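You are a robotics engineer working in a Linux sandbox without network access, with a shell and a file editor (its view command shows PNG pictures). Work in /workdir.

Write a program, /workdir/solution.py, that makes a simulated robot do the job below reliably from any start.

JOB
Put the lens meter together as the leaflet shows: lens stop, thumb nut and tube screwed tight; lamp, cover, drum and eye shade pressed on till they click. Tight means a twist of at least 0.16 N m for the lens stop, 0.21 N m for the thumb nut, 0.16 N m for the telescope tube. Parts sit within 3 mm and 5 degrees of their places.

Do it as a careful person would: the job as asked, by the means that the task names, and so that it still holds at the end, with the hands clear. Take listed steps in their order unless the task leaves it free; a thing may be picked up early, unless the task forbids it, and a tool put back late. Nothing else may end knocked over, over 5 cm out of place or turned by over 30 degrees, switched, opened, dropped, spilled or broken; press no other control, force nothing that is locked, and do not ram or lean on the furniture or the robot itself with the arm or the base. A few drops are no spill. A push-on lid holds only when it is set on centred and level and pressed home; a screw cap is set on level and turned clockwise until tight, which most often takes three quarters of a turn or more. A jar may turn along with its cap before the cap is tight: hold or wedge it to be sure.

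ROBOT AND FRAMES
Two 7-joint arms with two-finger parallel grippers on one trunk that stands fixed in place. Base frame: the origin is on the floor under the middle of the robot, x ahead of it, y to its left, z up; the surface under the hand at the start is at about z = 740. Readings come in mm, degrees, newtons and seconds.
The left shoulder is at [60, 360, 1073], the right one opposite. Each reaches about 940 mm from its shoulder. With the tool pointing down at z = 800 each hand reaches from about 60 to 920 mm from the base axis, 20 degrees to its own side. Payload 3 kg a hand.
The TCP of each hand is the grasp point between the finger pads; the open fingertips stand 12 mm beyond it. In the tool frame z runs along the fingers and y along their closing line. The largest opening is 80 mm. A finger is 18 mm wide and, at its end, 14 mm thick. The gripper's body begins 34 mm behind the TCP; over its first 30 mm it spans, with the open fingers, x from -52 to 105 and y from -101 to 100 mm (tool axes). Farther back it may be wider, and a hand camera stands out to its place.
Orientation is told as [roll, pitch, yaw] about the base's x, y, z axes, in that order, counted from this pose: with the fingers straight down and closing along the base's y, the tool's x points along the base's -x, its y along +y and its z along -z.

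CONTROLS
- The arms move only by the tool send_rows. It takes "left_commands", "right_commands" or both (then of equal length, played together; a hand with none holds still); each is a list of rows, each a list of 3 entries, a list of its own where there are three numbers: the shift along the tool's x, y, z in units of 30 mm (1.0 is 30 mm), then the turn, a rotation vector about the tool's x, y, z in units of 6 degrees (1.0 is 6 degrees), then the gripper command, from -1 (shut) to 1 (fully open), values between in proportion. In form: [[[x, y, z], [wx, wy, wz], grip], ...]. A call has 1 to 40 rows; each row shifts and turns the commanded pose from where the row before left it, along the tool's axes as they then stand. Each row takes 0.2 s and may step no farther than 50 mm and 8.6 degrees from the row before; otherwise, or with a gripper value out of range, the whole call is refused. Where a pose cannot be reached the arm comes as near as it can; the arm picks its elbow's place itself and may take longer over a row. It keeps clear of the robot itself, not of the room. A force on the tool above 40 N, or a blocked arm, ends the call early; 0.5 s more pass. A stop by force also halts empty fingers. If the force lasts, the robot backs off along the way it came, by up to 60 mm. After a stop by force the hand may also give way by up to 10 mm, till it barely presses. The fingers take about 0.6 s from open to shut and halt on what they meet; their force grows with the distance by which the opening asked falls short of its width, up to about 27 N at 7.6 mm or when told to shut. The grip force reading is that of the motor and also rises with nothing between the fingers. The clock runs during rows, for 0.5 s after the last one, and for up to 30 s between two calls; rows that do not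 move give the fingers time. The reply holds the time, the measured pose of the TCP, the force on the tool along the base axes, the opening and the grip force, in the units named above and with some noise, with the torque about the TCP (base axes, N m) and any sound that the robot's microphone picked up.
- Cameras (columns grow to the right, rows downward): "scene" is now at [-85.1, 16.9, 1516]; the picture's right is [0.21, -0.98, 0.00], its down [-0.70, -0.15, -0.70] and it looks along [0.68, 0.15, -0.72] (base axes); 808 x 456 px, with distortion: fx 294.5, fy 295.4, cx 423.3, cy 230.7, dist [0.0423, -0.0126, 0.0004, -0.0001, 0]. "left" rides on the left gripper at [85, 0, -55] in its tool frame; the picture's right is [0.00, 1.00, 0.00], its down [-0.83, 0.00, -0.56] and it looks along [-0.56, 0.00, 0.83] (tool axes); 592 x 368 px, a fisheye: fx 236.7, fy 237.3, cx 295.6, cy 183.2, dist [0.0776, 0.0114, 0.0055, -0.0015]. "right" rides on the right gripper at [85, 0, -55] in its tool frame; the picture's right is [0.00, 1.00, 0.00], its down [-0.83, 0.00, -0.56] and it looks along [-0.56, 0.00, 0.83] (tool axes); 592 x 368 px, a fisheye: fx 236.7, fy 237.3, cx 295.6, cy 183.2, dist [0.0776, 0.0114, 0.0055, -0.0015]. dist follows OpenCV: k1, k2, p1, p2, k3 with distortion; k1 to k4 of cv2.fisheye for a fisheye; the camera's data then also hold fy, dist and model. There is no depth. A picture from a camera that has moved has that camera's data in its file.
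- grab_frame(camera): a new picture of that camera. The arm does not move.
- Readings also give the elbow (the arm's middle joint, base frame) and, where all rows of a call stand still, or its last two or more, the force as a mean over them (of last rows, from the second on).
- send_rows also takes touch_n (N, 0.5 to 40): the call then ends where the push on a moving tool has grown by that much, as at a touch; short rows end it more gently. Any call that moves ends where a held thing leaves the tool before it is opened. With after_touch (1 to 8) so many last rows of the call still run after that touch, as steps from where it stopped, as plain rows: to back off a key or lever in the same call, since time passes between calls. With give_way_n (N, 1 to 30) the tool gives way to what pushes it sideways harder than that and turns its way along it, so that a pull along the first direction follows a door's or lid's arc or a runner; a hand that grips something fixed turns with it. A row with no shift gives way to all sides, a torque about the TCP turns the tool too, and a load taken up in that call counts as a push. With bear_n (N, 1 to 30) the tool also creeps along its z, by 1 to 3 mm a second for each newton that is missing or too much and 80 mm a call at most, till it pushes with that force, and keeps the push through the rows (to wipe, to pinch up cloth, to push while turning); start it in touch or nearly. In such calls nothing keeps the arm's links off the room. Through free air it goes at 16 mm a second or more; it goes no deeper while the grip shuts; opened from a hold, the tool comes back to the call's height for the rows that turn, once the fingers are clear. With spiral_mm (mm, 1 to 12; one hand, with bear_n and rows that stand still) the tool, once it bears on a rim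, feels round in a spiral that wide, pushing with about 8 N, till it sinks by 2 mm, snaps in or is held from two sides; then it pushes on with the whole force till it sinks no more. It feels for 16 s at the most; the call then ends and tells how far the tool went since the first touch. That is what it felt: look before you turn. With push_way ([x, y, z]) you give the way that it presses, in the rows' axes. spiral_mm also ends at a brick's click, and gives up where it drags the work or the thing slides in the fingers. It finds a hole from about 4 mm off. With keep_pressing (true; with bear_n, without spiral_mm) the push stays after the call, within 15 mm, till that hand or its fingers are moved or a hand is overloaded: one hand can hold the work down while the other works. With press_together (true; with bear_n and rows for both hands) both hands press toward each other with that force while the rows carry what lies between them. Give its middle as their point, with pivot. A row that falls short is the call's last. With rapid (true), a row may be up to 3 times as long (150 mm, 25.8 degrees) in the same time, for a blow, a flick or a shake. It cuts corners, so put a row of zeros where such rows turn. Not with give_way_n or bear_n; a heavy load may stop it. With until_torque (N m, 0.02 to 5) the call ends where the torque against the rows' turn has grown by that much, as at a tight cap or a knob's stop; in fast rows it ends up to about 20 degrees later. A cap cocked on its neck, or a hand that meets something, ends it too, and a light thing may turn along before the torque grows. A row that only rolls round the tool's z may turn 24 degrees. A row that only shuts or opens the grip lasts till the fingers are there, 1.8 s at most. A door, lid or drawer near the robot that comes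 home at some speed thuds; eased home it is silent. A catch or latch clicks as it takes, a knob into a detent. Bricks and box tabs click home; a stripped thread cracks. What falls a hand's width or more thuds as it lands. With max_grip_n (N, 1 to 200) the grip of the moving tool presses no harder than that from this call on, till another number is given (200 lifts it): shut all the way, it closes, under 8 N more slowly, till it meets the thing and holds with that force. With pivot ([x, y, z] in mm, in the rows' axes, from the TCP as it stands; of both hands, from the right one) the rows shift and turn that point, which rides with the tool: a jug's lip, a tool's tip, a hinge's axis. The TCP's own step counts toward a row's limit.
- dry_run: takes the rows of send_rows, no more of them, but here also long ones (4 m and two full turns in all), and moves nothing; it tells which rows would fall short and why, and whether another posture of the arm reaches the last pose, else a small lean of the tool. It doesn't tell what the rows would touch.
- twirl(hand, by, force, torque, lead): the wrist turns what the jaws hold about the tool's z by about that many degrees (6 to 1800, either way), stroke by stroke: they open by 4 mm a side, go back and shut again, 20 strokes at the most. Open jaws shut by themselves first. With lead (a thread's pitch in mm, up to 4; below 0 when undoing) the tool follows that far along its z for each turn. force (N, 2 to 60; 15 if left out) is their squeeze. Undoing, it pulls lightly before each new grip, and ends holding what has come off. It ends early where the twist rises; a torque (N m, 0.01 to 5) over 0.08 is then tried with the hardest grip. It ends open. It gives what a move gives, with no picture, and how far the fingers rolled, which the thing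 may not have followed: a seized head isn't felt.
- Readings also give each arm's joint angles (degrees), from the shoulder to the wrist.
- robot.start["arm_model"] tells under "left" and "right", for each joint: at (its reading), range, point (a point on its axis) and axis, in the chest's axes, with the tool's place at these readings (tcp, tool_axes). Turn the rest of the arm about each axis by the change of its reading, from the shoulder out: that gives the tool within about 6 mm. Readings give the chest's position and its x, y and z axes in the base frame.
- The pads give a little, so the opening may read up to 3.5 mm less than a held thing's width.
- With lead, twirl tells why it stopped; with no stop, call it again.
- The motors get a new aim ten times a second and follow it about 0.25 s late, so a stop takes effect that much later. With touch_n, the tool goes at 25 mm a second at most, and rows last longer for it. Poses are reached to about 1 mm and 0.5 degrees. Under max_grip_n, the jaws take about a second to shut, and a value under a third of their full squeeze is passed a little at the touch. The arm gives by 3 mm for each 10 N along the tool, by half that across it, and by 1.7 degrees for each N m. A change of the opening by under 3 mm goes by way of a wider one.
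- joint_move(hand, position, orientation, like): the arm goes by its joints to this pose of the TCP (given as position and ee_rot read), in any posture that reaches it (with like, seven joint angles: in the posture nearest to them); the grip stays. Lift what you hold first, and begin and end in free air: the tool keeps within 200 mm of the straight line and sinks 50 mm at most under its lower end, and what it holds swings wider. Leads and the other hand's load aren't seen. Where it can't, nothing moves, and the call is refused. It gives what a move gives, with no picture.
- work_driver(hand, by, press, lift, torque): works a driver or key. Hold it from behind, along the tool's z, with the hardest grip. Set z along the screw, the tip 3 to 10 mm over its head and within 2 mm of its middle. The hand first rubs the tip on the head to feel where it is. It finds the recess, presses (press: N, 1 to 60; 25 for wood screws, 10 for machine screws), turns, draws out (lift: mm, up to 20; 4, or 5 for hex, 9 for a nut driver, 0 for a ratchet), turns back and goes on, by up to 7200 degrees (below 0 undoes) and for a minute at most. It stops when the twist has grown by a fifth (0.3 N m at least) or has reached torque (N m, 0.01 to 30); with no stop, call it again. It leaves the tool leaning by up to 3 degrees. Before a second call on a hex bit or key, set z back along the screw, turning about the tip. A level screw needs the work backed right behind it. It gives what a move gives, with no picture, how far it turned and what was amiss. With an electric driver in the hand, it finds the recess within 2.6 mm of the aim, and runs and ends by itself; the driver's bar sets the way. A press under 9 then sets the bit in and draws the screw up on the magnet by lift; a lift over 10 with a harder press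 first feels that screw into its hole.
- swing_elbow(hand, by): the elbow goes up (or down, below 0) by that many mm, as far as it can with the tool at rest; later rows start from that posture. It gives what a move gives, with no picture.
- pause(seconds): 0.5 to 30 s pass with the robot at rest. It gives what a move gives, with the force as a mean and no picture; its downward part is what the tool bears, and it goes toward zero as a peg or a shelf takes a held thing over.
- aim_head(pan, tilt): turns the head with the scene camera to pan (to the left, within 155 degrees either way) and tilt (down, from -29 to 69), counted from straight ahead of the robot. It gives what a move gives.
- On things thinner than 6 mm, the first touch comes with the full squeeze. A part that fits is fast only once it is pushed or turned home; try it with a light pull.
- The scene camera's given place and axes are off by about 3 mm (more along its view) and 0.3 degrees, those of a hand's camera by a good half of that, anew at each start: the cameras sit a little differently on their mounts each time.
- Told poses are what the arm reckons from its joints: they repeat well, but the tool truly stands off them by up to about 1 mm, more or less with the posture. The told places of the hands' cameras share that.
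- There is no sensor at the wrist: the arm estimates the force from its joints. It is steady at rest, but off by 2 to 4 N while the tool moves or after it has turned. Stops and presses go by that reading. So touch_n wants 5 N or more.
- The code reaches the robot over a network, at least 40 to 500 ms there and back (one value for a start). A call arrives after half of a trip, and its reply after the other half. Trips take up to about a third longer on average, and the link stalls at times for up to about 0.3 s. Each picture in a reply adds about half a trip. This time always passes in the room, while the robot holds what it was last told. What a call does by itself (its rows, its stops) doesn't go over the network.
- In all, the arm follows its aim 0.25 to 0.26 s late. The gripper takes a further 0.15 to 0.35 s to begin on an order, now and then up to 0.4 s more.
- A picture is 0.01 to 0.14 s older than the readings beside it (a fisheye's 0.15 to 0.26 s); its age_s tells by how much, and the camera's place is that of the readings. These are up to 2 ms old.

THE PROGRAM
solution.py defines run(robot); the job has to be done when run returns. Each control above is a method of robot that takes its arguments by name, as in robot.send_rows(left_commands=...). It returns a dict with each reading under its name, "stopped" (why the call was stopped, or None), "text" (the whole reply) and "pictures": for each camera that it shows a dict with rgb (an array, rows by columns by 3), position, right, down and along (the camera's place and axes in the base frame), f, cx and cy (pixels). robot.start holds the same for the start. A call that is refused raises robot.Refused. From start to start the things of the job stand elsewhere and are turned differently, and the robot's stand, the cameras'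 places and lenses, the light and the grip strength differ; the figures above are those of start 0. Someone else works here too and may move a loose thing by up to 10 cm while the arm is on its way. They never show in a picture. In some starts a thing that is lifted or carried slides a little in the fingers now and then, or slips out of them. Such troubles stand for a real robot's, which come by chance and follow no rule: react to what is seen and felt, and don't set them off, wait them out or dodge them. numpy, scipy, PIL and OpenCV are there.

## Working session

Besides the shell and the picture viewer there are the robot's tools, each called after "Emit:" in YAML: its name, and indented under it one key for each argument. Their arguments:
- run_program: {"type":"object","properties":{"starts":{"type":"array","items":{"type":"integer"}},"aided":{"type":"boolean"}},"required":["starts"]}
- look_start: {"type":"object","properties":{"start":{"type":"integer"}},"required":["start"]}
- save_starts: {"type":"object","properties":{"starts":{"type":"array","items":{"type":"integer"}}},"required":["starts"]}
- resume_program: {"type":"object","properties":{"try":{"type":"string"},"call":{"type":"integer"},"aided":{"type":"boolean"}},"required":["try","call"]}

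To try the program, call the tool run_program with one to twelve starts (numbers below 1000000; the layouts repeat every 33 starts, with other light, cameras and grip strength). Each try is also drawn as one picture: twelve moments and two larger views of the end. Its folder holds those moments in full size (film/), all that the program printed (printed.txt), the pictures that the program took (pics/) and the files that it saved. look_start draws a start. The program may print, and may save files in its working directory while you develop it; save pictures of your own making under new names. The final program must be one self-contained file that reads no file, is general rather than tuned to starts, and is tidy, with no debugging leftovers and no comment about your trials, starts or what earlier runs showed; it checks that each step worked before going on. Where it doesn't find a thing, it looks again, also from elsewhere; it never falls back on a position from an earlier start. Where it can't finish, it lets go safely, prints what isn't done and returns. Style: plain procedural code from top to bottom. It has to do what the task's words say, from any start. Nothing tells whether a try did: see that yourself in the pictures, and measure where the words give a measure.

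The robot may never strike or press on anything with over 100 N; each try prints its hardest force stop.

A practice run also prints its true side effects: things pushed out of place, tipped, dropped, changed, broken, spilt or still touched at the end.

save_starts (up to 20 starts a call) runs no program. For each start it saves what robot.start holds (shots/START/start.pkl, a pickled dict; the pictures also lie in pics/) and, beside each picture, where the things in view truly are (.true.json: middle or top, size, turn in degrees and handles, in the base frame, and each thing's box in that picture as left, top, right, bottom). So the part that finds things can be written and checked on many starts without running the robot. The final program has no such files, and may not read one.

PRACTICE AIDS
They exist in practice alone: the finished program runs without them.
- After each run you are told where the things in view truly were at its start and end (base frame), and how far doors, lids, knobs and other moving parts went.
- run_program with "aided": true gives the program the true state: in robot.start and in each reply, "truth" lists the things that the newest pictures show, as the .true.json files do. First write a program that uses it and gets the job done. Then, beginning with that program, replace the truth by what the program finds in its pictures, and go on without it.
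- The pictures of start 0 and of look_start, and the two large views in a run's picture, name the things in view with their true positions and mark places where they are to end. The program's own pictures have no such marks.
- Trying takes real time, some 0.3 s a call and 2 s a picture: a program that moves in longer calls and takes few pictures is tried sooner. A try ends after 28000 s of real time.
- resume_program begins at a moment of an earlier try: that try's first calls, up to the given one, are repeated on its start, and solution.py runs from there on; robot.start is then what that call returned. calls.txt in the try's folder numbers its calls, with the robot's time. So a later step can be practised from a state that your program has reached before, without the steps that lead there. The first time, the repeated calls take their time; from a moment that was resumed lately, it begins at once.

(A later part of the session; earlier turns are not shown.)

```bash
cd /workdir && cat src/e_move.py src/f_plan.py
```

```text
# ---------------------------------------------------------------- moving

HANDS = ("left", "right")


class Setback(Exception):
    """A step went otherwise than planned."""


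def call(control, **arguments):
    try:
        reply = getattr(NOW["robot"], control)(**arguments)
    except NOW["robot"].Refused as refusal:
        raise Setback(f"the robot refused a move ({refusal})") from refusal
    NOW["reading"] = reply
    NOW["heard"] += " " + str(reply.get("heard", ""))
    note_reply(control, arguments, reply)  #dbg
    return reply


def reading(hand, what):
    return np.array(NOW["reading"][f"{hand}_{what}"], float)


def tool(hand):
    pose = shift(*reading(hand, "position"))
    pose[:3, :3] = Rotation.from_euler("xyz", reading(hand, "ee_rot"), degrees=True).as_matrix()
    return pose @ DOWN


def look(hand):
    picture = NOW["robot"].grab_frame(camera=hand)["pictures"][hand]
    view = make_view(hand, picture, tool(hand), float(reading(hand, "gripper_width")))
    note_view(view)  #dbg
    return view


def way(start, end, shares, spin=0.0):
    """Poses at shares of the straight way between two; of the turn, spin goes about the vertical."""
    rest = turn_of(inverse(start) @ turn(z=-spin) @ end)
    poses = np.array([turn(z=spin * share) @ start @ turn(*rest * share) for share in shares])
    poses[:, :3, 3] = start[:3, 3] + np.outer(shares, (end - start)[:3, 3])
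    return poses


def eased(start, end, spin=0.0):
    """A way, cut into rows, that starts and ends gently."""
    distance = apart(start, end)[0]
    angle = np.hypot(spin, apart(start, turn(z=-spin) @ end)[1])
    count = int(np.ceil(max(distance / 30, angle / 5, 0.55 * np.sqrt(distance), 1)))
    return list(way(start, end, (1 - np.cos(np.pi * np.arange(1, count + 1) / count)) / 2, spin))


def rows_through(hand, poses):
    steps = [inverse(one) @ two for one, two in zip([NOW["aim"][hand], *poses], poses)]
    grip = float(np.clip(NOW["opening"][hand] / 40 - 1, -1, 1))
    return [[(step[:3, 3] / 30).tolist(), (turn_of(step) / 6).tolist(), grip] for step in steps]


def play(hand, poses, **options):
    """Send the tool through the poses, one a row; give why it stopped early, if it did."""
    for first in range(0, len(poses), 40):
        some = poses[first:first + 40]
        stopped = call("send_rows", **{f"{hand}_commands": rows_through(hand, some)}, **options)["stopped"]
        NOW["aim"][hand] = tool(hand) if stopped else some[-1]
        if NOW["load"] and abs(reading(hand, "gripper_width") - NOW["load"]["width"]) > 4:
            raise Setback(f"the {NOW['load']['kind']} slipped")
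        if stopped:
            return stopped
    return None


def follow(hand, poses):
    """Move through free air, where the measured pose also tells where the commanded one lies."""
    stopped = play(hand, poses + poses[-1:])
    distance, angle = apart(tool(hand), poses[-1])
    note_miss(tool(hand), poses[-1])  #dbg
    NOW["aim"][hand] = way(NOW["aim"][hand], tool(hand), [0.2 if distance < 2 and angle < 1 else 1])[0]
    if stopped or distance > 8 or angle > 4:
        NOW["failed"][hand].append(poses[-1])
        raise Setback(f"the {hand} hand did not get where it was sent")


def push(hand, depth, force, step=2.0):
    """Go straight down (or up, below 0) by up to depth, till the push has grown by the force; tell whether it did."""
    start, count = NOW["aim"][hand], int(abs(depth) / step) + 1
    stopped = play(hand, [shift(z=-depth * (i + 1) / count) @ start for i in range(count)], touch_n=force)
    if stopped and "line" in stopped:
        NOW["aim"][hand] = shift(z=tool(hand)[2, 3] - start[2, 3]) @ start
    return bool(stopped)


def glide(hand, pose):
    follow(hand, eased(NOW["aim"][hand], pose))


def rise(hand, height):
    """Go straight up into free air, and take the pose reached there for the commanded one."""
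    play(hand, eased(NOW["aim"][hand], shift(z=height) @ NOW["aim"][hand]))
    if apart(NOW["aim"][hand], tool(hand))[0] > 1.5:
        NOW["aim"][hand] = tool(hand)


def set_fingers(hand, opening, **options):
    NOW["opening"][hand] = opening
    play(hand, [NOW["aim"][hand]] * 2, **options)


def falls_short(hand, poses):
    reply = NOW["robot"].dry_run(**{f"{hand}_commands": rows_through(hand, poses)})
    [note("  dry", v[:300]) for k, v in reply.items() if "short" in k]  #dbg
    return bool(reply.get(f"{hand} hand would fall short"))


def travel(hand, goal):
    """Go up as far as needed, across and down to the goal."""
    start, heights, load = NOW["aim"][hand], relief()[-1], NOW["load"]
    spin = wound(hand, goal) - wound(hand, start)
    points = np.vstack([skin(HAND, 12), fingers(80), fingers(20)])
    if load:
        points = np.vstack([points, carry(load["held"], corners(load["kind"]))])
    path = way(start, goal, np.linspace(0, 1, 50), spin)
    level = min((path[:, 2, 3] + sunk(heights, path, points)).max() + 18, 1100)
    over = [shift(z=max(0, level - pose[2, 3])) @ pose for pose in (start, goal)]
    if not falls_short(hand, [*way(*over, np.linspace(0, 1, 12), spin), goal]):
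        follow(hand, eased(start, over[0]) + eased(*over, spin) + eased(over[1], goal))
        return
    over = [shift(z=max(0, 1060 - pose[2, 3])) @ pose for pose in (start, goal)]
    play(hand, eased(start, over[0]))
    turned = Rotation.from_matrix((over[1] @ DOWN)[:3, :3]).as_euler("xyz", degrees=True)
    NOW["failed"][hand].append(goal)
    call("joint_move", hand=hand, position=over[1][:3, 3].tolist(), orientation=turned.tolist(),
         like=postures(hand, goal[None])[0][0].tolist())
    NOW["failed"][hand].pop()
    NOW["aim"][hand] = tool(hand)
    glide(hand, goal)


def parking(hand):
    return shift(330, 470 * side_of(hand), 1060) @ DOWN


def park(hand):
    if apart(NOW["aim"][hand], parking(hand))[0] > 20:
        travel(hand, parking(hand))


def take_turn(hand):
    """Get the other hand out of this one's way."""
    park(HANDS[hand == "left"])
    NOW["hand"] = hand
    NOW["opening"][hand] = 80
# ---------------------------------------------------------------- the leaflet's steps

# The part, its seat in the base's frame, and the height at which it first meets the meter.
STEPS = [
    ("lamp", (0, -7, 52), 65),
    ("battery", (-54, -69, 9), 43),
    ("battery", (-32, -69, 9), 43),
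    ("wheel", (0, -7, 40), 77),
    ("cover", (-43, -69, 40), 59),
    ("drum", (-54, -11, 40), 51),
    ("stop", (0, -7, 53), 77),
    ("table", (0, 30, 88), 102),
    ("pad", (58, -42, 40), 45),
    ("arm", (58, 5, 72), 97),
    ("pin", (58, -23, 72), 84),
    ("pin", (58, -42, 72), 84),
    ("pin", (58, -61, 72), 84),
    ("bridge", (0, 71, 124.5), 167),
    ("nut", (0, 71, 150.5), 167),
    ("tube", (0, -7, 125), 134),
    ("eyepiece", (0, -7, 157), 170),
    ("shade", (0, -7, 183), 189),
]
PRESSED = {"lamp", "cover", "drum", "shade"}

# The twist in N m that makes a thread tight, its length in turns, and its lead.
TWISTS = {"stop": 0.16, "nut": 0.21, "tube": 0.16}
TURNS = {"stop": 3, "nut": 4, "tube": 3}
LEAD = 2.0

# How far over its seat a part is let go: the wheel sinks by itself, a thread is yet to be turned.
LET_GO = {"wheel": 8, **{kind: turns * LEAD for kind, turns in TURNS.items()}}

# Where a part is held: x, y, least and greatest height, the closing line and the width there.
GRIPS = {
    "lamp": [(0, 0, 15, 24, "y", 16)],
    "battery": [(0, 0, 36, 48, "y", 14)],
    "wheel": [(0, 0, 3, 12, "y", 56)],
    "cover": [(x, 0, 7, 23, "y", 29) for x in (0, -18, 18)] + [(0, 0, 7, 23, "x", 53)],
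    "drum": [(0, 0, 7, 20, "y", 33)],
    "stop": [(0, 0, 16, 29, "y", 33)],
    "table": [(x, 0, 3, 18, "y", 14) for x in (0, -25, 25, -45, 45, -48, 48)]
    + [(x, 0, 0, 18, "z", 18) for x in (0, -45, 45)],
    "pad": [(0, y, 6.6, 14, "x", 18) for y in (0, -10, 10)] + [(0, y, 2, 14, "x", 18) for y in (0, -21, 21)]
    + [(0, 0, low, 14, "y", 56) for low in (2, 6.6)],
    "arm": [(0, 0, 2.5, 20, "x", 20), (0, -30, 2.5, 12, "x", 16), (0, -64, 2.5, 12, "x", 16),
            (0, 0, 13.2, 20, "y", 20), (0, -30, 0, 12, "z", 12), (0, -64, 0, 12, "z", 12)],
    "pin": [(0, 0, 13.5, 25.6, "y", 10)],
    "bridge": [(0, 0, 12, 26, "y", 42), (0, -5, 10, 26, "x", 72), (0, -38, 2, 10, "x", 32),
               (0, -78, 2, 10, "x", 40)],
    "tube": [(0, 0, 24, 45, "y", 32)],
    "nut": [(0, 0, 3, 15, "y", 29.5)],
    "eyepiece": [(0, 0, 15.5, 26, "y", 29.6)],
    "shade": [(0, 0, 2.5, 15, "y", 38)],
}
CLOSING = {"x": turn(z=90), "y": np.eye(4), "z": turn(x=90)}

# The hand leans about its closing line by these angles from any side of a part.
LEANS = (0, 8, 16, 24, 32, 41, 49, 58, 66, 74, 82)
SLANTS = list(itertools.product((-20, -13, -6, 0, 6, 13, 20), (-20, 0, 20)))

# ---------------------------------------------------------------- choosing grips


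def spins(count):
    return np.array([turn(z=360 * i / count) for i in range(count)])


def upright(pose):
    return pose[2, 2] > 0.9


def like_poses(kind, pose):
    """The poses in which a part looks as it does in this one, with the same side up."""
    if abs(pose[2, 2]) < 0.9 or kind in ("arm", "bridge"):
        return pose[None]
    return pose @ spins(36 if kind in ROUND else 2)


def grip_cost(kind, grip, hold):
    """A cost that grows as the pads cover less of a hold; infinite if the hand meets the part elsewhere."""
    x, y, low, high, _, width = hold
    across, along, deep = carry(inverse(grip), corners(kind)).T
    if np.any((deep < -31) | ((abs(across) < 10) & (abs(along) > width / 2 + 1) & (deep < 12.5))):
        return np.inf
    across, _, deep = carry(inverse(grip), np.linspace((x, y, low), (x, y, high), 40)).T
    covered = np.mean((abs(across) < 9) & (abs(deep - 2.5) < 9.5)) * (high - low)
    lever = np.linalg.norm(middle(kind)[:2] - [x, y])
    return np.inf if covered < 4 else max(0, 9 - covered) / 2 + lever / 20 + max(0, width - 56) / 8


def grips(kind, source, target, slants=((0, 0),)):
    """The ways to hold a part from above in two poses, as a table of columns.

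    "grip" is the tool's pose in the part's frame. "onset" is the same before the fingers shut; it
    differs by a slant, a roll and a swivel, that the part gives in to as it is squeezed.
    """
    found, leans = [], np.add.outer((0, 90, 180, 270), LEANS).ravel()
    for hold, flip, lean in itertools.product(GRIPS[kind], (0, 180), leans):
        x, y, low, high, closing, width = hold
        centre = shift(x, y, (low + high) / 2)
        facing = CLOSING[closing] @ turn(z=flip) @ turn(y=lean) @ DOWN
        axes = np.array([(pose @ facing)[2, :3] for pose in (source, target)])
        if abs(axes[:, 1]).max() > 0.15 or axes[:, 2].max() > -0.1:
            continue
        tilt = np.degrees(np.arccos(np.minimum(1, -axes[:, 2]))).mean()
        for roll, swivel in slants:
            grip = centre @ facing
            for pose, dip in ((source, (width / 2 + 18) * np.radians(abs(roll))), (target, 0)):
                up = pose[2, :3]
                floor = max((corners(kind) @ up).min() + 1.3 + dip, low if upright(pose) else -np.inf)
                grip = shift(*up * max(0, floor - (carry(grip, [(-9, 0, 12), (9, 0, 12)]) @ up).min())) @ grip
            up = source[2, :3]
            onset = centre @ turn(*up * swivel) @ turn(*np.cross(up, facing[:3, 1]) * roll) @ inverse(centre) @ grip
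            cost = grip_cost(kind, grip, hold) + tilt / 13 + np.hypot(roll, swivel) / 4
            if cost < np.inf:
                found.append((grip, onset, width, cost))
    return dict(zip(("grip", "onset", "width", "cost"), map(np.array, zip(*found))))


def holds(maps, poses, tools, openings):
    """What it costs each hand to have each of the tool poses, given in a part's frame, at each pose of the part."""
    tools = poses.reshape(-1, 4, 4) @ tools[:, None]
    costs = np.zeros((len(HANDS), *tools.shape[:2]))
    for opening in set(openings):
        some = np.broadcast_to((openings == opening)[:, None], tools.shape[:2])
        costs[:, some] = crowding(maps, tools[some], opening)
    free = np.isfinite(costs[0])
    if free.any():
        costs[:, free] += [strain(hand, maps, tools[free]) for hand in HANDS]
    return costs.reshape(*costs.shape[:2], *poses.shape[:2])


def cheapest(choices, costs, count):
    costs = costs.min((0, 2, 3)) + choices["cost"]
    kept = costs.argsort()[:np.clip(np.isfinite(costs).sum(), 1, count)]
    return {name: column[kept] for name, column in choices.items()}


def best_move(kind, maps, sources, targets, onward, slants=((0, 0),)):
    """The cheapest way to take a part from a source to a target, and what it costs from each source.

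    Both are rows of like poses; onward is the cost that remains from each target, or None at the seat.
    """
    choices = grips(kind, sources[0, 0], targets[0, 0], slants)
    if not choices:
        return {"costs": np.full(len(sources), np.inf), "least": 0}
    if len(sources) == 1 < len(targets):
        choices = cheapest(choices, holds(maps, sources, choices["onset"], choices["width"] + 8), 16)
    if len(targets) == 1 < len(sources):
        choices = cheapest(choices, holds(maps, targets, choices["grip"], choices["width"] + 6), 16)
    puts = holds(maps, targets, choices["grip"], choices["width"] + 6) + choices["cost"][:, None, None]
    if onward is not None:
        puts += onward[:, None]
    costs = holds(maps, sources, choices["onset"], choices["width"] + 8) + puts.min((2, 3), keepdims=True)
    costs[int(NOW["hand"] == "left")] += 0.3
    hand, grip, *source = np.unravel_index(costs.argmin(), costs.shape)
    return {"costs": costs.min((0, 1, 3)), "least": puts.min(), "hand": HANDS[hand], "seats": onward is None,
            "from": sources[tuple(source)], "to": targets.reshape(-1, 4, 4)[puts[hand, grip].argmin()],
            **{name: column[grip] for name, column in choices.items()}}


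def free_spots(kind, maps, xs, count):
    """The roomiest places for a part on the lines of the mat with these x."""
    spots = carry(NOW["mat"], lattice(xs, np.arange(-330, 331, 15))).reshape(-1, 3)
    room, tall = [cv2.distanceTransform(np.uint8(maps[0] <= TABLE_Z + height), cv2.DIST_L2, 3)[cells(spots)]
                  for height in (1, 60)]
    room -= np.linalg.norm(corners(kind) - middle(kind), axis=1).max()
    merit = np.minimum(room, 60) / 20 + np.minimum(tall, 150) / 40 - np.where(room < 8, np.inf, 0)
    for hand in HANDS:
        reach = np.linalg.norm(spots - shoulder(hand), axis=1)
        merit -= np.clip(reach - 720, 0, 150) / 100 + np.maximum(520 - reach, 0) / 50
    found = []
    while len(found) < count and np.isfinite(merit.max()):
        found.append(spots[merit.argmax()])
        merit[np.linalg.norm(spots - found[-1], axis=1) < 130] = -np.inf
    return found


def stations(kind, pose, maps):
    """Where a part may be set down on its way, upright first: for each rest, rows of like poses."""
    standing_up, *lying = rests(kind)
    spots, wanted = free_spots(kind, maps, np.arange(-110, 130, 15), 3), [standing_up]
    if not upright(pose):
        spots = spots[:2] + free_spots(kind, maps, [-136], 2)
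        if not grips(kind, pose, standing_up):
            wanted += [rest for rest in lying if grips(kind, rest, standing_up) and grips(kind, rest, pose)]
        wanted.append(max(lying, key=lambda rest: rest[2, :3] @ pose[2, :3]))
    for rest in wanted if spots else []:
        rest = shift(*-carry(rest, middle(kind))[:2]) @ rest
        yaws = spins(36)[:36 // len(like_poses(kind, rest)):2]
        yield np.array([like_poses(kind, shift(*spot) @ yaw @ rest) for spot in spots for yaw in yaws])


def cost_of(move):
    return move["costs"][0]


def plan(part, seat):
    """The best move of a part: to its seat, or to a rest from where it gets there. None if there is none."""
    kind, maps = part["kind"], relief(but=part)
    here = like_poses(kind, part["pose"])[None]
    goals = [(like_poses(kind, NOW["base"] @ shift(*seat) @ shift(z=LET_GO.get(kind, 0)))[None], None)]
    best = best_move(kind, maps, here, *goals[0])
    if not cost_of(best) < min(best["least"] + 5, 25):
        for there in stations(kind, part["pose"], maps):
            goals.append((there, 3 + np.min([best_move(kind, maps, there, *goal)["costs"] for goal in goals], 0)))
            best = min(best, best_move(kind, maps, here, *goals[-1]), key=cost_of)
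    if cost_of(best) > 20:
        best = min([best] + [best_move(kind, maps, here, *goal, SLANTS) for goal in (goals[0], goals[-1])], key=cost_of)
    return best if cost_of(best) < np.inf else None
```

```bash
cd /workdir && cat src/g_survey.py src/h_job.py
```

```text
# ---------------------------------------------------------------- looking over the bench

# Spots of the mat, from left to right, over which a hand takes its first and its further pictures.
FIRST_SPOTS = [(-85, 270), (40, 200), (-85, 0), (40, -200), (-85, -290)]
FURTHER_SPOTS = [(0, 460), (-170, 330), (230, 230), (-170, 0), (170, 0), (120, -230), (-170, -330), (50, -480)]


def wake(robot):
    """Note how the robot stands; give the views that it starts with."""
    start = robot.start
    chest = shift(*start["chest position"])
    chest[:3, :3] = np.array(start["chest axes"]).T
    NOW.update(robot=robot, reading=start, chest=chest, creases={}, cast={}, hand="left", load=None, heard="",
               base=None, loose=[], fitted=[], undone=[], opening={hand: 80 for hand in HANDS},
               failed={hand: [] for hand in HANDS})
    NOW["aim"] = {hand: tool(hand) for hand in HANDS}
    NOW["arms"] = {hand: dict(start["arm_model"][hand], tool=inverse(chest) @ tool(hand)) for hand in HANDS}
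    views = [make_view(name, picture, NOW["aim"].get(name, told_pose(picture)), 80)
             for name, picture in start["pictures"].items()]
    NOW["mount"] = {view["name"]: inverse(view["tool"]) @ told_pose(view) for view in views}
    return views


def head_views():
    """Pictures from the head to both sides, with the hands out of the way."""
    views = []
    for hand in HANDS:
        glide(hand, parking(hand))
    for pan in (30, -30, 0):
        call("aim_head", pan=pan, tilt=45)
        picture = NOW["robot"].grab_frame(camera="scene")["pictures"]["scene"]
        views.append(make_view("scene", picture, told_pose(picture), 80))
    return views


def views_from(stands):
    """A picture from each of the hands and tool poses that can be reached."""
    views = []
    for hand, pose in stands:
        try:
            take_turn(hand)
            travel(hand, pose)
            views.append(look(hand))
        except Setback as setback:
            print(f"Setback: {setback}.")
            note("VIEW SETBACK", setback)  #dbg
            rise(hand, 40)
    return views


def overview():
    poses = [shift(*carry(NOW["mat"], (*spot, 250))) @ DOWN for spot in FIRST_SPOTS]
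    lefts = np.clip(sum(pose[1, 3] > 0 for pose in poses), 1, len(poses) - 1)
    lifts = np.maximum(0, sunk(relief()[-1], np.array(poses), fingers(80)) + 30)
    return views_from((HANDS[int(i >= lefts)], shift(z=lifts[i]) @ pose) for i, pose in enumerate(poses))


def viewpoints(point, height, count):
    """Hands and tool poses, at least so high over a point, that show it from different sides."""
    maps, screens = relief(), standing()
    leans, lifts, yaws = np.array(list(itertools.product((0, -20, 20), (0, 50, 110), range(0, 360, 20)))).T
    poses = np.array([shift(*point) @ turn(z=yaw) @ turn(y=-lean) @ shift(z=height + lift) @ DOWN
                      for lean, lift, yaw in zip(leans, lifts, yaws)])
    rays = unit((poses @ NOW["mount"]["left"])[:, :3, 3] - point)
    hidden = np.any([cast(solids, pose, point, rays)[1] >= 0 for solids, pose in screens], 0)
    costs = np.array([trouble(hand, maps, poses, 80) for hand in HANDS])
    costs += 3 * crowding(maps, shift(z=-15) @ poses, 80) + lifts / 40 + abs(leans) / 20 + 30 * hidden
    stands = []
    while len(stands) < count and costs.min() < (20 if stands else 50):
        hand, best = np.unravel_index(costs.argmin(), costs.shape)
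        stands.append((HANDS[hand], poses[best]))
        costs += np.interp(abs(wrapped(yaws - yaws[best])), (0, 40, 100), (30, 6, 0))
        costs[1 - hand] += 4
    return sorted(stands, key=lambda stand: (stand[0], wound(*stand)))


def overlap(kind, pose, other, other_pose):
    """Whether a thing at a pose would stand in another's place."""
    hulls = [cv2.convexHull(np.float32(carry(at, corners(what))[:, :2]))
             for what, at in ((kind, pose), (other, other_pose))]
    return cv2.intersectConvexConvex(*hulls)[0] > 0.4 * min(cv2.contourArea(hull) for hull in hulls)


def taken(kind, pose):
    """Whether a part cannot lie at the pose, for the meter or for the parts already known."""
    on_deck = carry(pose, corners(kind))[:, 2].min() > TABLE_Z + DECK / 2
    x, y, _ = carry(inverse(NOW["base"]) @ pose, middle(kind))
    under = cast(solids_of("base"), np.eye(4), np.array([x, y, 500]), np.array([[0, 0, -1.0]]))[0][0]
    if not (abs(500 - under - DECK) < 1 if on_deck else under == np.inf):
        return True
    return any(overlap(kind, pose, other["kind"], other["pose"]) for other in NOW["loose"])


def wanted():
    """The kinds of the parts that are neither on the meter nor known to lie anywhere."""
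    kinds = [kind for kind, _, _ in STEPS[len(NOW["fitted"]):]]
    for part in NOW["loose"]:
        kinds.remove(part["kind"])
    return kinds


def sightings(views, fallen, within=on_bench):
    """Score, kind and pose of what looks like a wanted part, upright or else fallen, best first."""
    found = []
    for kind in sorted(set(wanted())):
        poses = [shift(z=TABLE_Z) @ rest for rest in rests(kind)[:None if fallen else 1]]
        found += [(score, kind, pose) for score, pose in candidates(views, kind, poses, standing(), within)]
    return sorted(found, key=lambda entry: -entry[0])


def adopt(found, least):
    for score, kind, pose in found:
        if score > least and kind in wanted() and not taken(kind, pose):
            NOW["loose"].append({"kind": kind, "pose": pose})
            note_part("found", score, kind, pose)  #dbg


def inspect(point):
    """Look closely for wanted parts around a point."""
    note("  inspect", point)  #dbg
    views = views_from(viewpoints(point, 100, 3))
    found = sightings(views, True, lambda place: np.linalg.norm((place - point)[:2]) < 70)
    [note_part("     maybe", *f) for f in found[:5]]  #dbg
    adopt(found, 0.45)


def search(views, leads):
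    """Look closely wherever the views hint at a wanted part, and at further leads of kind and pose."""
    visited = []
    found = sightings(views, True)
    [note_part("     lead", *f) for f in found[:5]]  #dbg
    for kind, pose in [entry[1:] for entry in found if entry[0] > 0.33] + leads:
        point = carry(pose, middle(kind))
        if kind in wanted() and not taken(kind, pose) and all(np.linalg.norm(point - old) > 45 for old in visited):
            visited.append(point)
            inspect(point)
        if len(visited) > 5:
            return


def find_base(views):
    found = [] if NOW["base"] is None else [refined(views, "base", NOW["base"], [])]
    if not found or found[0][0] < 0.5:
        found += candidates(views, "base", [shift(z=TABLE_Z)], [])
    score, pose = max(found, key=lambda entry: entry[0], default=(0, None))
    if score < 0.35:
        raise Setback("the meter's base is not in sight")
    NOW["base"] = pose
    note_part("found", score, "base", pose)  #dbg


def take_stock(views):
    """Check where the base and the loose parts are, and search for those that are missing."""
    find_base(views)
    gone = []
    for part in list(NOW["loose"]):
        score, pose = refined(views, part["kind"], part["pose"], standing(but=part), 3)
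        if score < 0.45 or apart(pose, part["pose"])[0] > 5:
            note_part("  gone", score, part["kind"], pose)  #dbg
            gone.append((part["kind"], part["pose"]))
            forget(part)
    search(views, gone)
    if wanted():
        points = carry(NOW["mat"], [(*spot, 20) for spot in FURTHER_SPOTS])
        search(views_from(sorted([stand for point in points for stand in viewpoints(point, 200, 1)],
                                 key=lambda stand: stand[0])), [])
    note("missing", wanted())  #dbg


def survey(views):
    """Find the mat, the base and the parts that stand ready."""
    NOW["mat"] = find_mat(views)
    if NOW["mat"] is None:
        NOW["mat"] = find_mat(head_views())
    if NOW["mat"] is None:
        raise Setback("the work mat is not in sight")
    views = overview()
    if {view["name"] for view in views} != set(HANDS):
        raise Setback("the hands do not get over the mat")
    learn_cast(views)
    for hand in HANDS:
        calibrate([view for view in views if view["name"] == hand])
    NOW["mat"] = fit(SHAPES["mat"], NOW["mat"], views, [20, 20, 0, 0, 0, 3], (8, 5, 3, 2))[0]
    find_base(views)
    adopt(sightings(views, False), 0.5)
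    if wanted():
        take_stock(views)
# ---------------------------------------------------------------- picking up and laying down


def pick(part, move):
    """Find a part exactly, from above and from close by, and take hold of it."""
    hand, kind, width = move["hand"], part["kind"], move["width"]
    screens = standing(but=part)
    take_turn(hand)
    travel(hand, shift(z=100) @ move["from"] @ move["onset"])
    forget(part)
    views = [look(hand)]
    score, pose = refined(views, kind, move["from"], screens)
    note("  above", round(score, 2), (pose - move["from"])[:2, 3])  #dbg
    show(views[-1], kind + " above", [(SHAPES[kind], pose)])  #dbg
    if presence(views[-1], kind, pose, screens) < 0.42:
        raise Setback(f"the {kind} is not where it was")
    NOW["opening"][hand] = min(80, width + 9)
    clear = carry(pose, corners(kind))[:, 2].max() + 18 - (pose @ move["onset"])[2, 3]
    glide(hand, shift(z=clear) @ pose @ move["onset"])
    views.append(look(hand))
    slack = [3, 3, 0.05, 0, 0, 0 if even(kind, pose) else 5]
    old = pose  #dbg
    pose = fit(SHAPES[kind], pose, views, slack, (4, 3, 2, 1.5), screens=screens)[0]
    note("  near", round(presence(views[-1], kind, pose, screens), 2), (pose - old)[:3, 3])  #dbg
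    show(views[-1], kind + " near", [(SHAPES[kind], pose)])  #dbg
    if presence(views[-1], kind, pose, screens) < 0.35:
        raise Setback(f"the {kind} is not where it was")
    glide(hand, shift(z=clear - 2) @ pose @ move["onset"])
    if push(hand, clear - 2, 9, 4) and tool(hand)[2, 3] > (pose @ move["onset"])[2, 3] + 2:
        NOW["failed"][hand].append(tool(hand))
        raise Setback(f"the hand met something on its way to the {kind}")
    set_fingers(hand, 0, max_grip_n=200)
    off, felt = inverse(tool(hand)) @ pose @ move["onset"], float(reading(hand, "gripper_width"))
    note("  width", felt, "off", off[:3, 3], turn_of(off))  #dbg
    if not -5.5 < felt - width < 2:
        NOW["failed"][hand].append(tool(hand))
        set_fingers(hand, max(felt, width) + 8)
        raise Setback(f"the fingers did not shut on the {kind} as meant")
    held = shift(off[0, 3], 0, off[2, 3]) @ turn(y=turn_of(off)[1]) @ inverse(move["grip"])
    NOW["load"] = {"kind": kind, "width": felt, "held": held, "origin": tool(hand)}
    show(look(hand), kind + " held", [(SHAPES[kind], tool(hand) @ held)])  #dbg


def let_go(hand):
    NOW["load"] = None
    set_fingers(hand, reading(hand, "gripper_width") + 8)


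def lay_down(hand, pose):
    """Lower what the hand holds onto the bench, with the tool at the pose, and leave it there."""
    travel(hand, shift(z=12) @ pose)
    push(hand, 12.3, 6)
    let_go(hand)
    rise(hand, 50)


# ---------------------------------------------------------------- putting in place


def check_hold(view):
    """See how the part sits in the fingers."""
    load, at = NOW["load"], view["tool"]
    kind, expected = load["kind"], at @ load["held"]
    ray = unit(carry(load["held"], middle(kind)) - NOW["mount"][view["name"]][:3, 3])
    frame = at @ turn(y=np.degrees(np.arctan2(ray[0], ray[2])))
    slack = [2, 0.3, 0.05, 0, 0 if kind in ROUND else 0.5, 0]
    pose, share = fit(SHAPES[kind], expected, [view], slack, (5, 3, 2, 1.5, 1.5), frame)
    wide, ws = fit(SHAPES[kind], expected, [view], [4, 0.3, 2, 0, 6, 0], (9, 6, 4, 3, 2, 1.5, 1.5), frame)  #dbg
    change, wide = inverse(at) @ pose @ inverse(load["held"]), inverse(at) @ wide @ inverse(load["held"])  #dbg
    note("  in hand", round(share, 2), round(presence(view, kind, pose, []), 2), change[:3, 3], turn_of(change)[1].round(1), "wide", round(ws, 2), wide[:3, 3], turn_of(wide)[1].round(1), view["width"])  #dbg
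    show(view, kind + " hold", [(SHAPES[kind], expected)])  #dbg
    if np.any(np.greater(apart(pose, expected), (2, 2))) or presence(view, kind, pose, []) < 0.3:
        raise Setback(f"the {kind} slid in the fingers")
    load["held"] = inverse(at) @ pose


def sight_base(view, screens, point):
    """Correct the base's pose by a close view, most exactly at a point of it."""
    frame, start = NOW["base"] @ shift(*point), NOW["base"]
    for reach in (0, 12, 30):
        if reach:
            start = refined([view], "base", NOW["base"], screens, reach)[1]
        start = shift(z=TABLE_Z - start[2, 3]) @ start
        pose, share = fit(solids_of("base"), start, [view], [3, 3, 1, 0.1, 0.1, 2], (6, 4, 3, 2, 1.5), frame, screens)
        change = inverse(frame) @ pose @ inverse(NOW["base"]) @ frame  #dbg
        note("  base", round(share, 2), change[:3, 3], turn_of(change))  #dbg
        show(view, "base", [*screens, (solids_of("base"), pose)])  #dbg
        if share > 0.5 - reach / 400:
            NOW["base"] = shift(*carry(pose, point)) @ turn(z=yaw_of(pose)) @ shift(*np.negative(point))
            return
    raise Setback("the base is not where it was")


def clicked():
    return NOW["heard"].rfind("snap") > NOW["heard"].rfind("pop")


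def insert(hand, kind, goal):
    """Push the held part down till the tool is at the goal, feeling for the way; tell whether it is home."""
    down = (goal[:3, :3].T @ [0, 0, -1]).tolist()
    level = goal[2, 3] + (0 if kind == "tube" else 2.4)
    NOW["heard"] = ""
    push(hand, tool(hand)[2, 3] - goal[2, 3] + (0 if kind == "wheel" else 4), 7)
    note("  down", (tool(hand) - goal)[:3, 3])  #dbg
    for attempt in range(3):
        if kind in PRESSED and not clicked() and tool(hand)[2, 3] < level + 3:
            push(hand, 10, 16, 1.2)
            note("  press", (tool(hand) - goal)[:3, 3])  #dbg
        if tool(hand)[2, 3] > level and not clicked() and attempt < 2:
            play(hand, [NOW["aim"][hand]] * 5, bear_n=8, spiral_mm=3, push_way=down)
            note("  spiral", (tool(hand) - goal)[:3, 3])  #dbg
            level = goal[2, 3] + 2.4
    return clicked() if kind in PRESSED else tool(hand)[2, 3] <= level


def put(move, seat, entry):
    """Carry the held part over its seat, set it in and let go."""
    hand, load = move["hand"], NOW["load"]
    kind, seated = load["kind"], inverse(NOW["base"]) @ move["to"]
    clear = entry - seated[2, 3]
    travel(hand, shift(z=clear + 12) @ move["to"] @ inverse(load["held"]))
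    for _ in range(2):
        view = look(hand)
        check_hold(view)
        sight_base(view, [(SHAPES[kind], view["tool"] @ load["held"])], (*seat[:2], entry))
        goal = NOW["base"] @ seated @ inverse(load["held"])
        glide(hand, shift(z=clear + 2.5) @ goal)
        if insert(hand, kind, goal) or (tool(hand)[2, 3] < goal[2, 3] + 2 and is_fast(hand)):
            let_go(hand)
            rise(hand, 40)
            return
        rise(hand, goal[2, 3] + clear + 12 - tool(hand)[2, 3])
        glide(hand, shift(z=clear + 12) @ goal)
    NOW["failed"][hand].append(goal)
    raise Setback(f"the {kind} did not go home")


def is_fast(hand):
    """Try with a light pull whether what the hand holds is fast on the meter."""
    level = tool(hand)[2, 3]
    push(hand, -1.5, 30)
    return push(hand, -5, 6, 0.4) and tool(hand)[2, 3] < level + 3


# ---------------------------------------------------------------- screwing tight


def stroke_room(kind, seat):
    """The hand that best turns a part on its seat: its pose there in mid stroke, half the stroke, its opening."""
    pose = NOW["base"] @ shift(*seat)
    choices = grips(kind, pose, pose)
    costs = holds(relief(), like_poses(kind, pose)[None], choices["grip"], choices["width"] + 8)[:, :, 0]
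    counts = np.arange(2, 18)
    costs = np.array([np.max([np.roll(costs, -i, 2) for i in range(count + 1)], 0) + 30 / count for count in counts])
    costs += 2 * choices["cost"][:, None]
    costs[:, int(NOW["hand"] == "left")] += 2
    if costs.min() == np.inf:
        raise Setback(f"there is no room to turn the {kind}")
    count, hand, grip, first = np.unravel_index(costs.argmin(), costs.shape)
    half = 5 * counts[count]
    note("  strokes", HANDS[hand], half, "lean", np.degrees(np.arcsin(choices["grip"][grip][2, 0])).round(), "cost", costs.min().round(1))  #dbg
    return HANDS[hand], turn(z=10 * first + half) @ choices["grip"][grip], half, choices["width"][grip] + 8


def swing(hand, grip, axis, yaw, height, step):
    """Turn the tool about a vertical axis, in steps, to a yaw and a height counted from a grip."""
    start = wrapped(yaw_of(NOW["aim"][hand]) - yaw_of(grip)), NOW["aim"][hand][2, 3] - grip[2, 3]
    stages = np.linspace(start, (yaw, height), int(abs(yaw - start[0]) / step) + 2)[1:]
    poses = [shift(z=z) @ spun(grip, axis, angle) for angle, z in stages]
    play(hand, poses + poses[-1:], rapid=True)


def twist(hand, count):
    """The torque about the vertical, as a mean of so many readings."""
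    torques = [reading(hand, "wrist_torque")[2]]
    for _ in range(count - 1):
        call("pause", seconds=0.5)
        torques.append(reading(hand, "wrist_torque")[2])
    return np.mean(torques)


def tighten(hand, grip, axis, half, height, opening, need):
    """Turn on in small steps with the hardest grip; give the twist that the part stands up to."""
    yaws = np.arange(min(half, 18), -min(half, 18) - 1, -3)
    swing(hand, grip, axis, yaws[0], height, 20)
    slack = twist(hand, 3)
    set_fingers(hand, 0, max_grip_n=200)
    twists, widths = [], []
    for yaw in yaws[1:]:
        swing(hand, grip, axis, yaw, height, 20)
        twists.append(twist(hand, 1) - slack)
        widths.append(reading(hand, "gripper_width"))
        if twists[-1] > need + 0.17 or (twists[-1] > need and widths[-1] > min(widths) + 0.15):
            break
    wound_up = twist(hand, 3)
    set_fingers(hand, opening)
    felt = wound_up - twist(hand, 3)
    note("  tighten", round(felt, 2), np.array(twists), np.array(widths))  #dbg
    return felt, max(twists)


def screw(kind, seat):
    """Run a part down its thread with a light grip, and tighten it; tell whether it is tight."""
    hand, grip, half, opening = stroke_room(kind, seat)
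    take_turn(hand)
    travel(hand, NOW["base"] @ shift(*seat) @ shift(z=45) @ grip)
    sight_base(look(hand), [(SHAPES[kind], NOW["base"] @ shift(*seat) @ shift(z=LET_GO[kind]))], seat)
    grip, axis = NOW["base"] @ shift(*seat) @ grip, carry(NOW["base"], seat)
    need, height, left, peaks = TWISTS[kind], LET_GO[kind], 360 * TURNS[kind] + 30, 0
    NOW["opening"][hand] = opening
    glide(hand, shift(z=40) @ grip)
    glide(hand, shift(z=height) @ grip)
    for _ in range(8):
        while left > 0:
            stroke = min(left, 2 * half)
            swing(hand, grip, axis, stroke / 2, height, 20)
            set_fingers(hand, 0, max_grip_n=10)
            left, height = left - stroke, max(0, height - LEAD * stroke / 360)
            swing(hand, grip, axis, -stroke / 2, height - 0.6, 15)
            w = reading(hand, "gripper_width")  #dbg
            t = twist(hand, 1)  #dbg
            set_fingers(hand, opening, max_grip_n=200)
            note("   stroke", left, w, round(t - twist(hand, 1), 2), quiet=True)  #dbg
        felt, peak = tighten(hand, grip, axis, half, height, opening, need)
        peaks += peak > need and felt > need / 2
        if felt > need + 0.03 or peaks > 1:
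            rise(hand, 45)
            return True
        left = 0 if peak > need else 240
    rise(hand, 45)
    return False


# ---------------------------------------------------------------- the job


def on_seat(kind, pose):
    """Whether the hand that has just let go of a part sees it at this pose on the meter."""
    view, screens = look(NOW["hand"]), [(solids_of("base"), NOW["base"])]
    heights = np.arange(-3, 12.1, 0.5)
    moves = np.array(list(itertools.product((-0.7, 0, 0.7), (-0.7, 0, 0.7), heights)))
    scores, share = match(view, kind, NOW["base"] @ pose, screens, moves)
    note("  seated", round(scores.max(), 2), round(scores[moves[:, 2] < 3].max(), 2), round(share, 2), moves[scores.argmax()])  #dbg
    show(view, kind + " done", [*screens, (SHAPES[kind], NOW["base"] @ pose)])  #dbg
    return not share or scores[moves[:, 2] < 3].max() > max(0.3, scores.max() - 0.1)


def next_move(kind, seat):
    """The part of a kind that is easiest to bring to the seat, and its move."""
    options = [(part, plan(part, seat)) for part in NOW["loose"] if part["kind"] == kind]
    if not options:
        raise Setback(f"no {kind} is in sight")
    options = [option for option in options if option[1]]
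    if not options:
        raise Setback(f"no hand can take the {kind} to its place")
    return min(options, key=lambda option: cost_of(option[1]))


def fit_part(kind, seat, entry):
    for _ in range(5):
        part, move = next_move(kind, seat)
        note_route(kind, move)  #dbg
        pick(part, move)
        if move["seats"]:
            break
        lay_down(move["hand"], move["to"] @ inverse(NOW["load"]["held"]))
        NOW["loose"].append({"kind": kind, "pose": move["to"]})
    else:
        raise Setback(f"no grip was found that takes the {kind} to its place")
    seated = shift(z=-LET_GO.get(kind, 0)) @ inverse(NOW["base"]) @ move["to"]
    put(move, seat, entry)
    if kind in TWISTS and not screw(kind, seat):
        NOW["undone"].append(f"the {kind} is not felt to be tight")
    if not on_seat(kind, seated):
        NOW["undone"].append(f"the {kind} is not seen on its seat")
    NOW["fitted"].append((kind, seat))


def recover():
    """Lay back what the hand still holds, and get it clear."""
    hand, load = NOW["hand"], NOW["load"]
    width = float(reading(hand, "gripper_width"))
    if load and width > 2:
        load["width"] = width
        try:
            lay_down(hand, load["origin"])
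        except Setback:
            push(hand, tool(hand)[2, 3] - TABLE_Z - 14, 7, 4)
            let_go(hand)
    else:
        NOW["load"], NOW["opening"][hand] = None, width
    rise(hand, 50)


def assemble():
    for kind, seat, entry in STEPS[len(NOW["fitted"]):]:
        checkpoint(kind)  #dbg
        for attempt in range(7):
            try:
                if attempt:
                    checkpoint("stock")  #dbg
                    take_stock(overview())
                fit_part(kind, seat, entry)
                break
            except Setback as setback:
                print(f"Setback: {setback}.")
                note("SETBACK", DEV["n"], setback)  #dbg
                recover()
        else:
            raise Setback(f"the {kind} could not be fitted")


def run(robot):
    try:
        if not resumed(robot):  #dbg
            survey(wake(robot))
        assemble()
        for hand in HANDS:
            park(hand)
    except Setback as setback:
        print(f"Stopped: {setback}.")
    missing = [f"the {kind} is not fitted" for kind, _, _ in STEPS[len(NOW["fitted"]):]]
    print("Not done: " + "; ".join(NOW["undone"] + missing) + "." if NOW["undone"] + missing else "All done.")
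    note("RESULT", NOW["undone"], len(missing))  #dbg
    final_look()  #dbg
```

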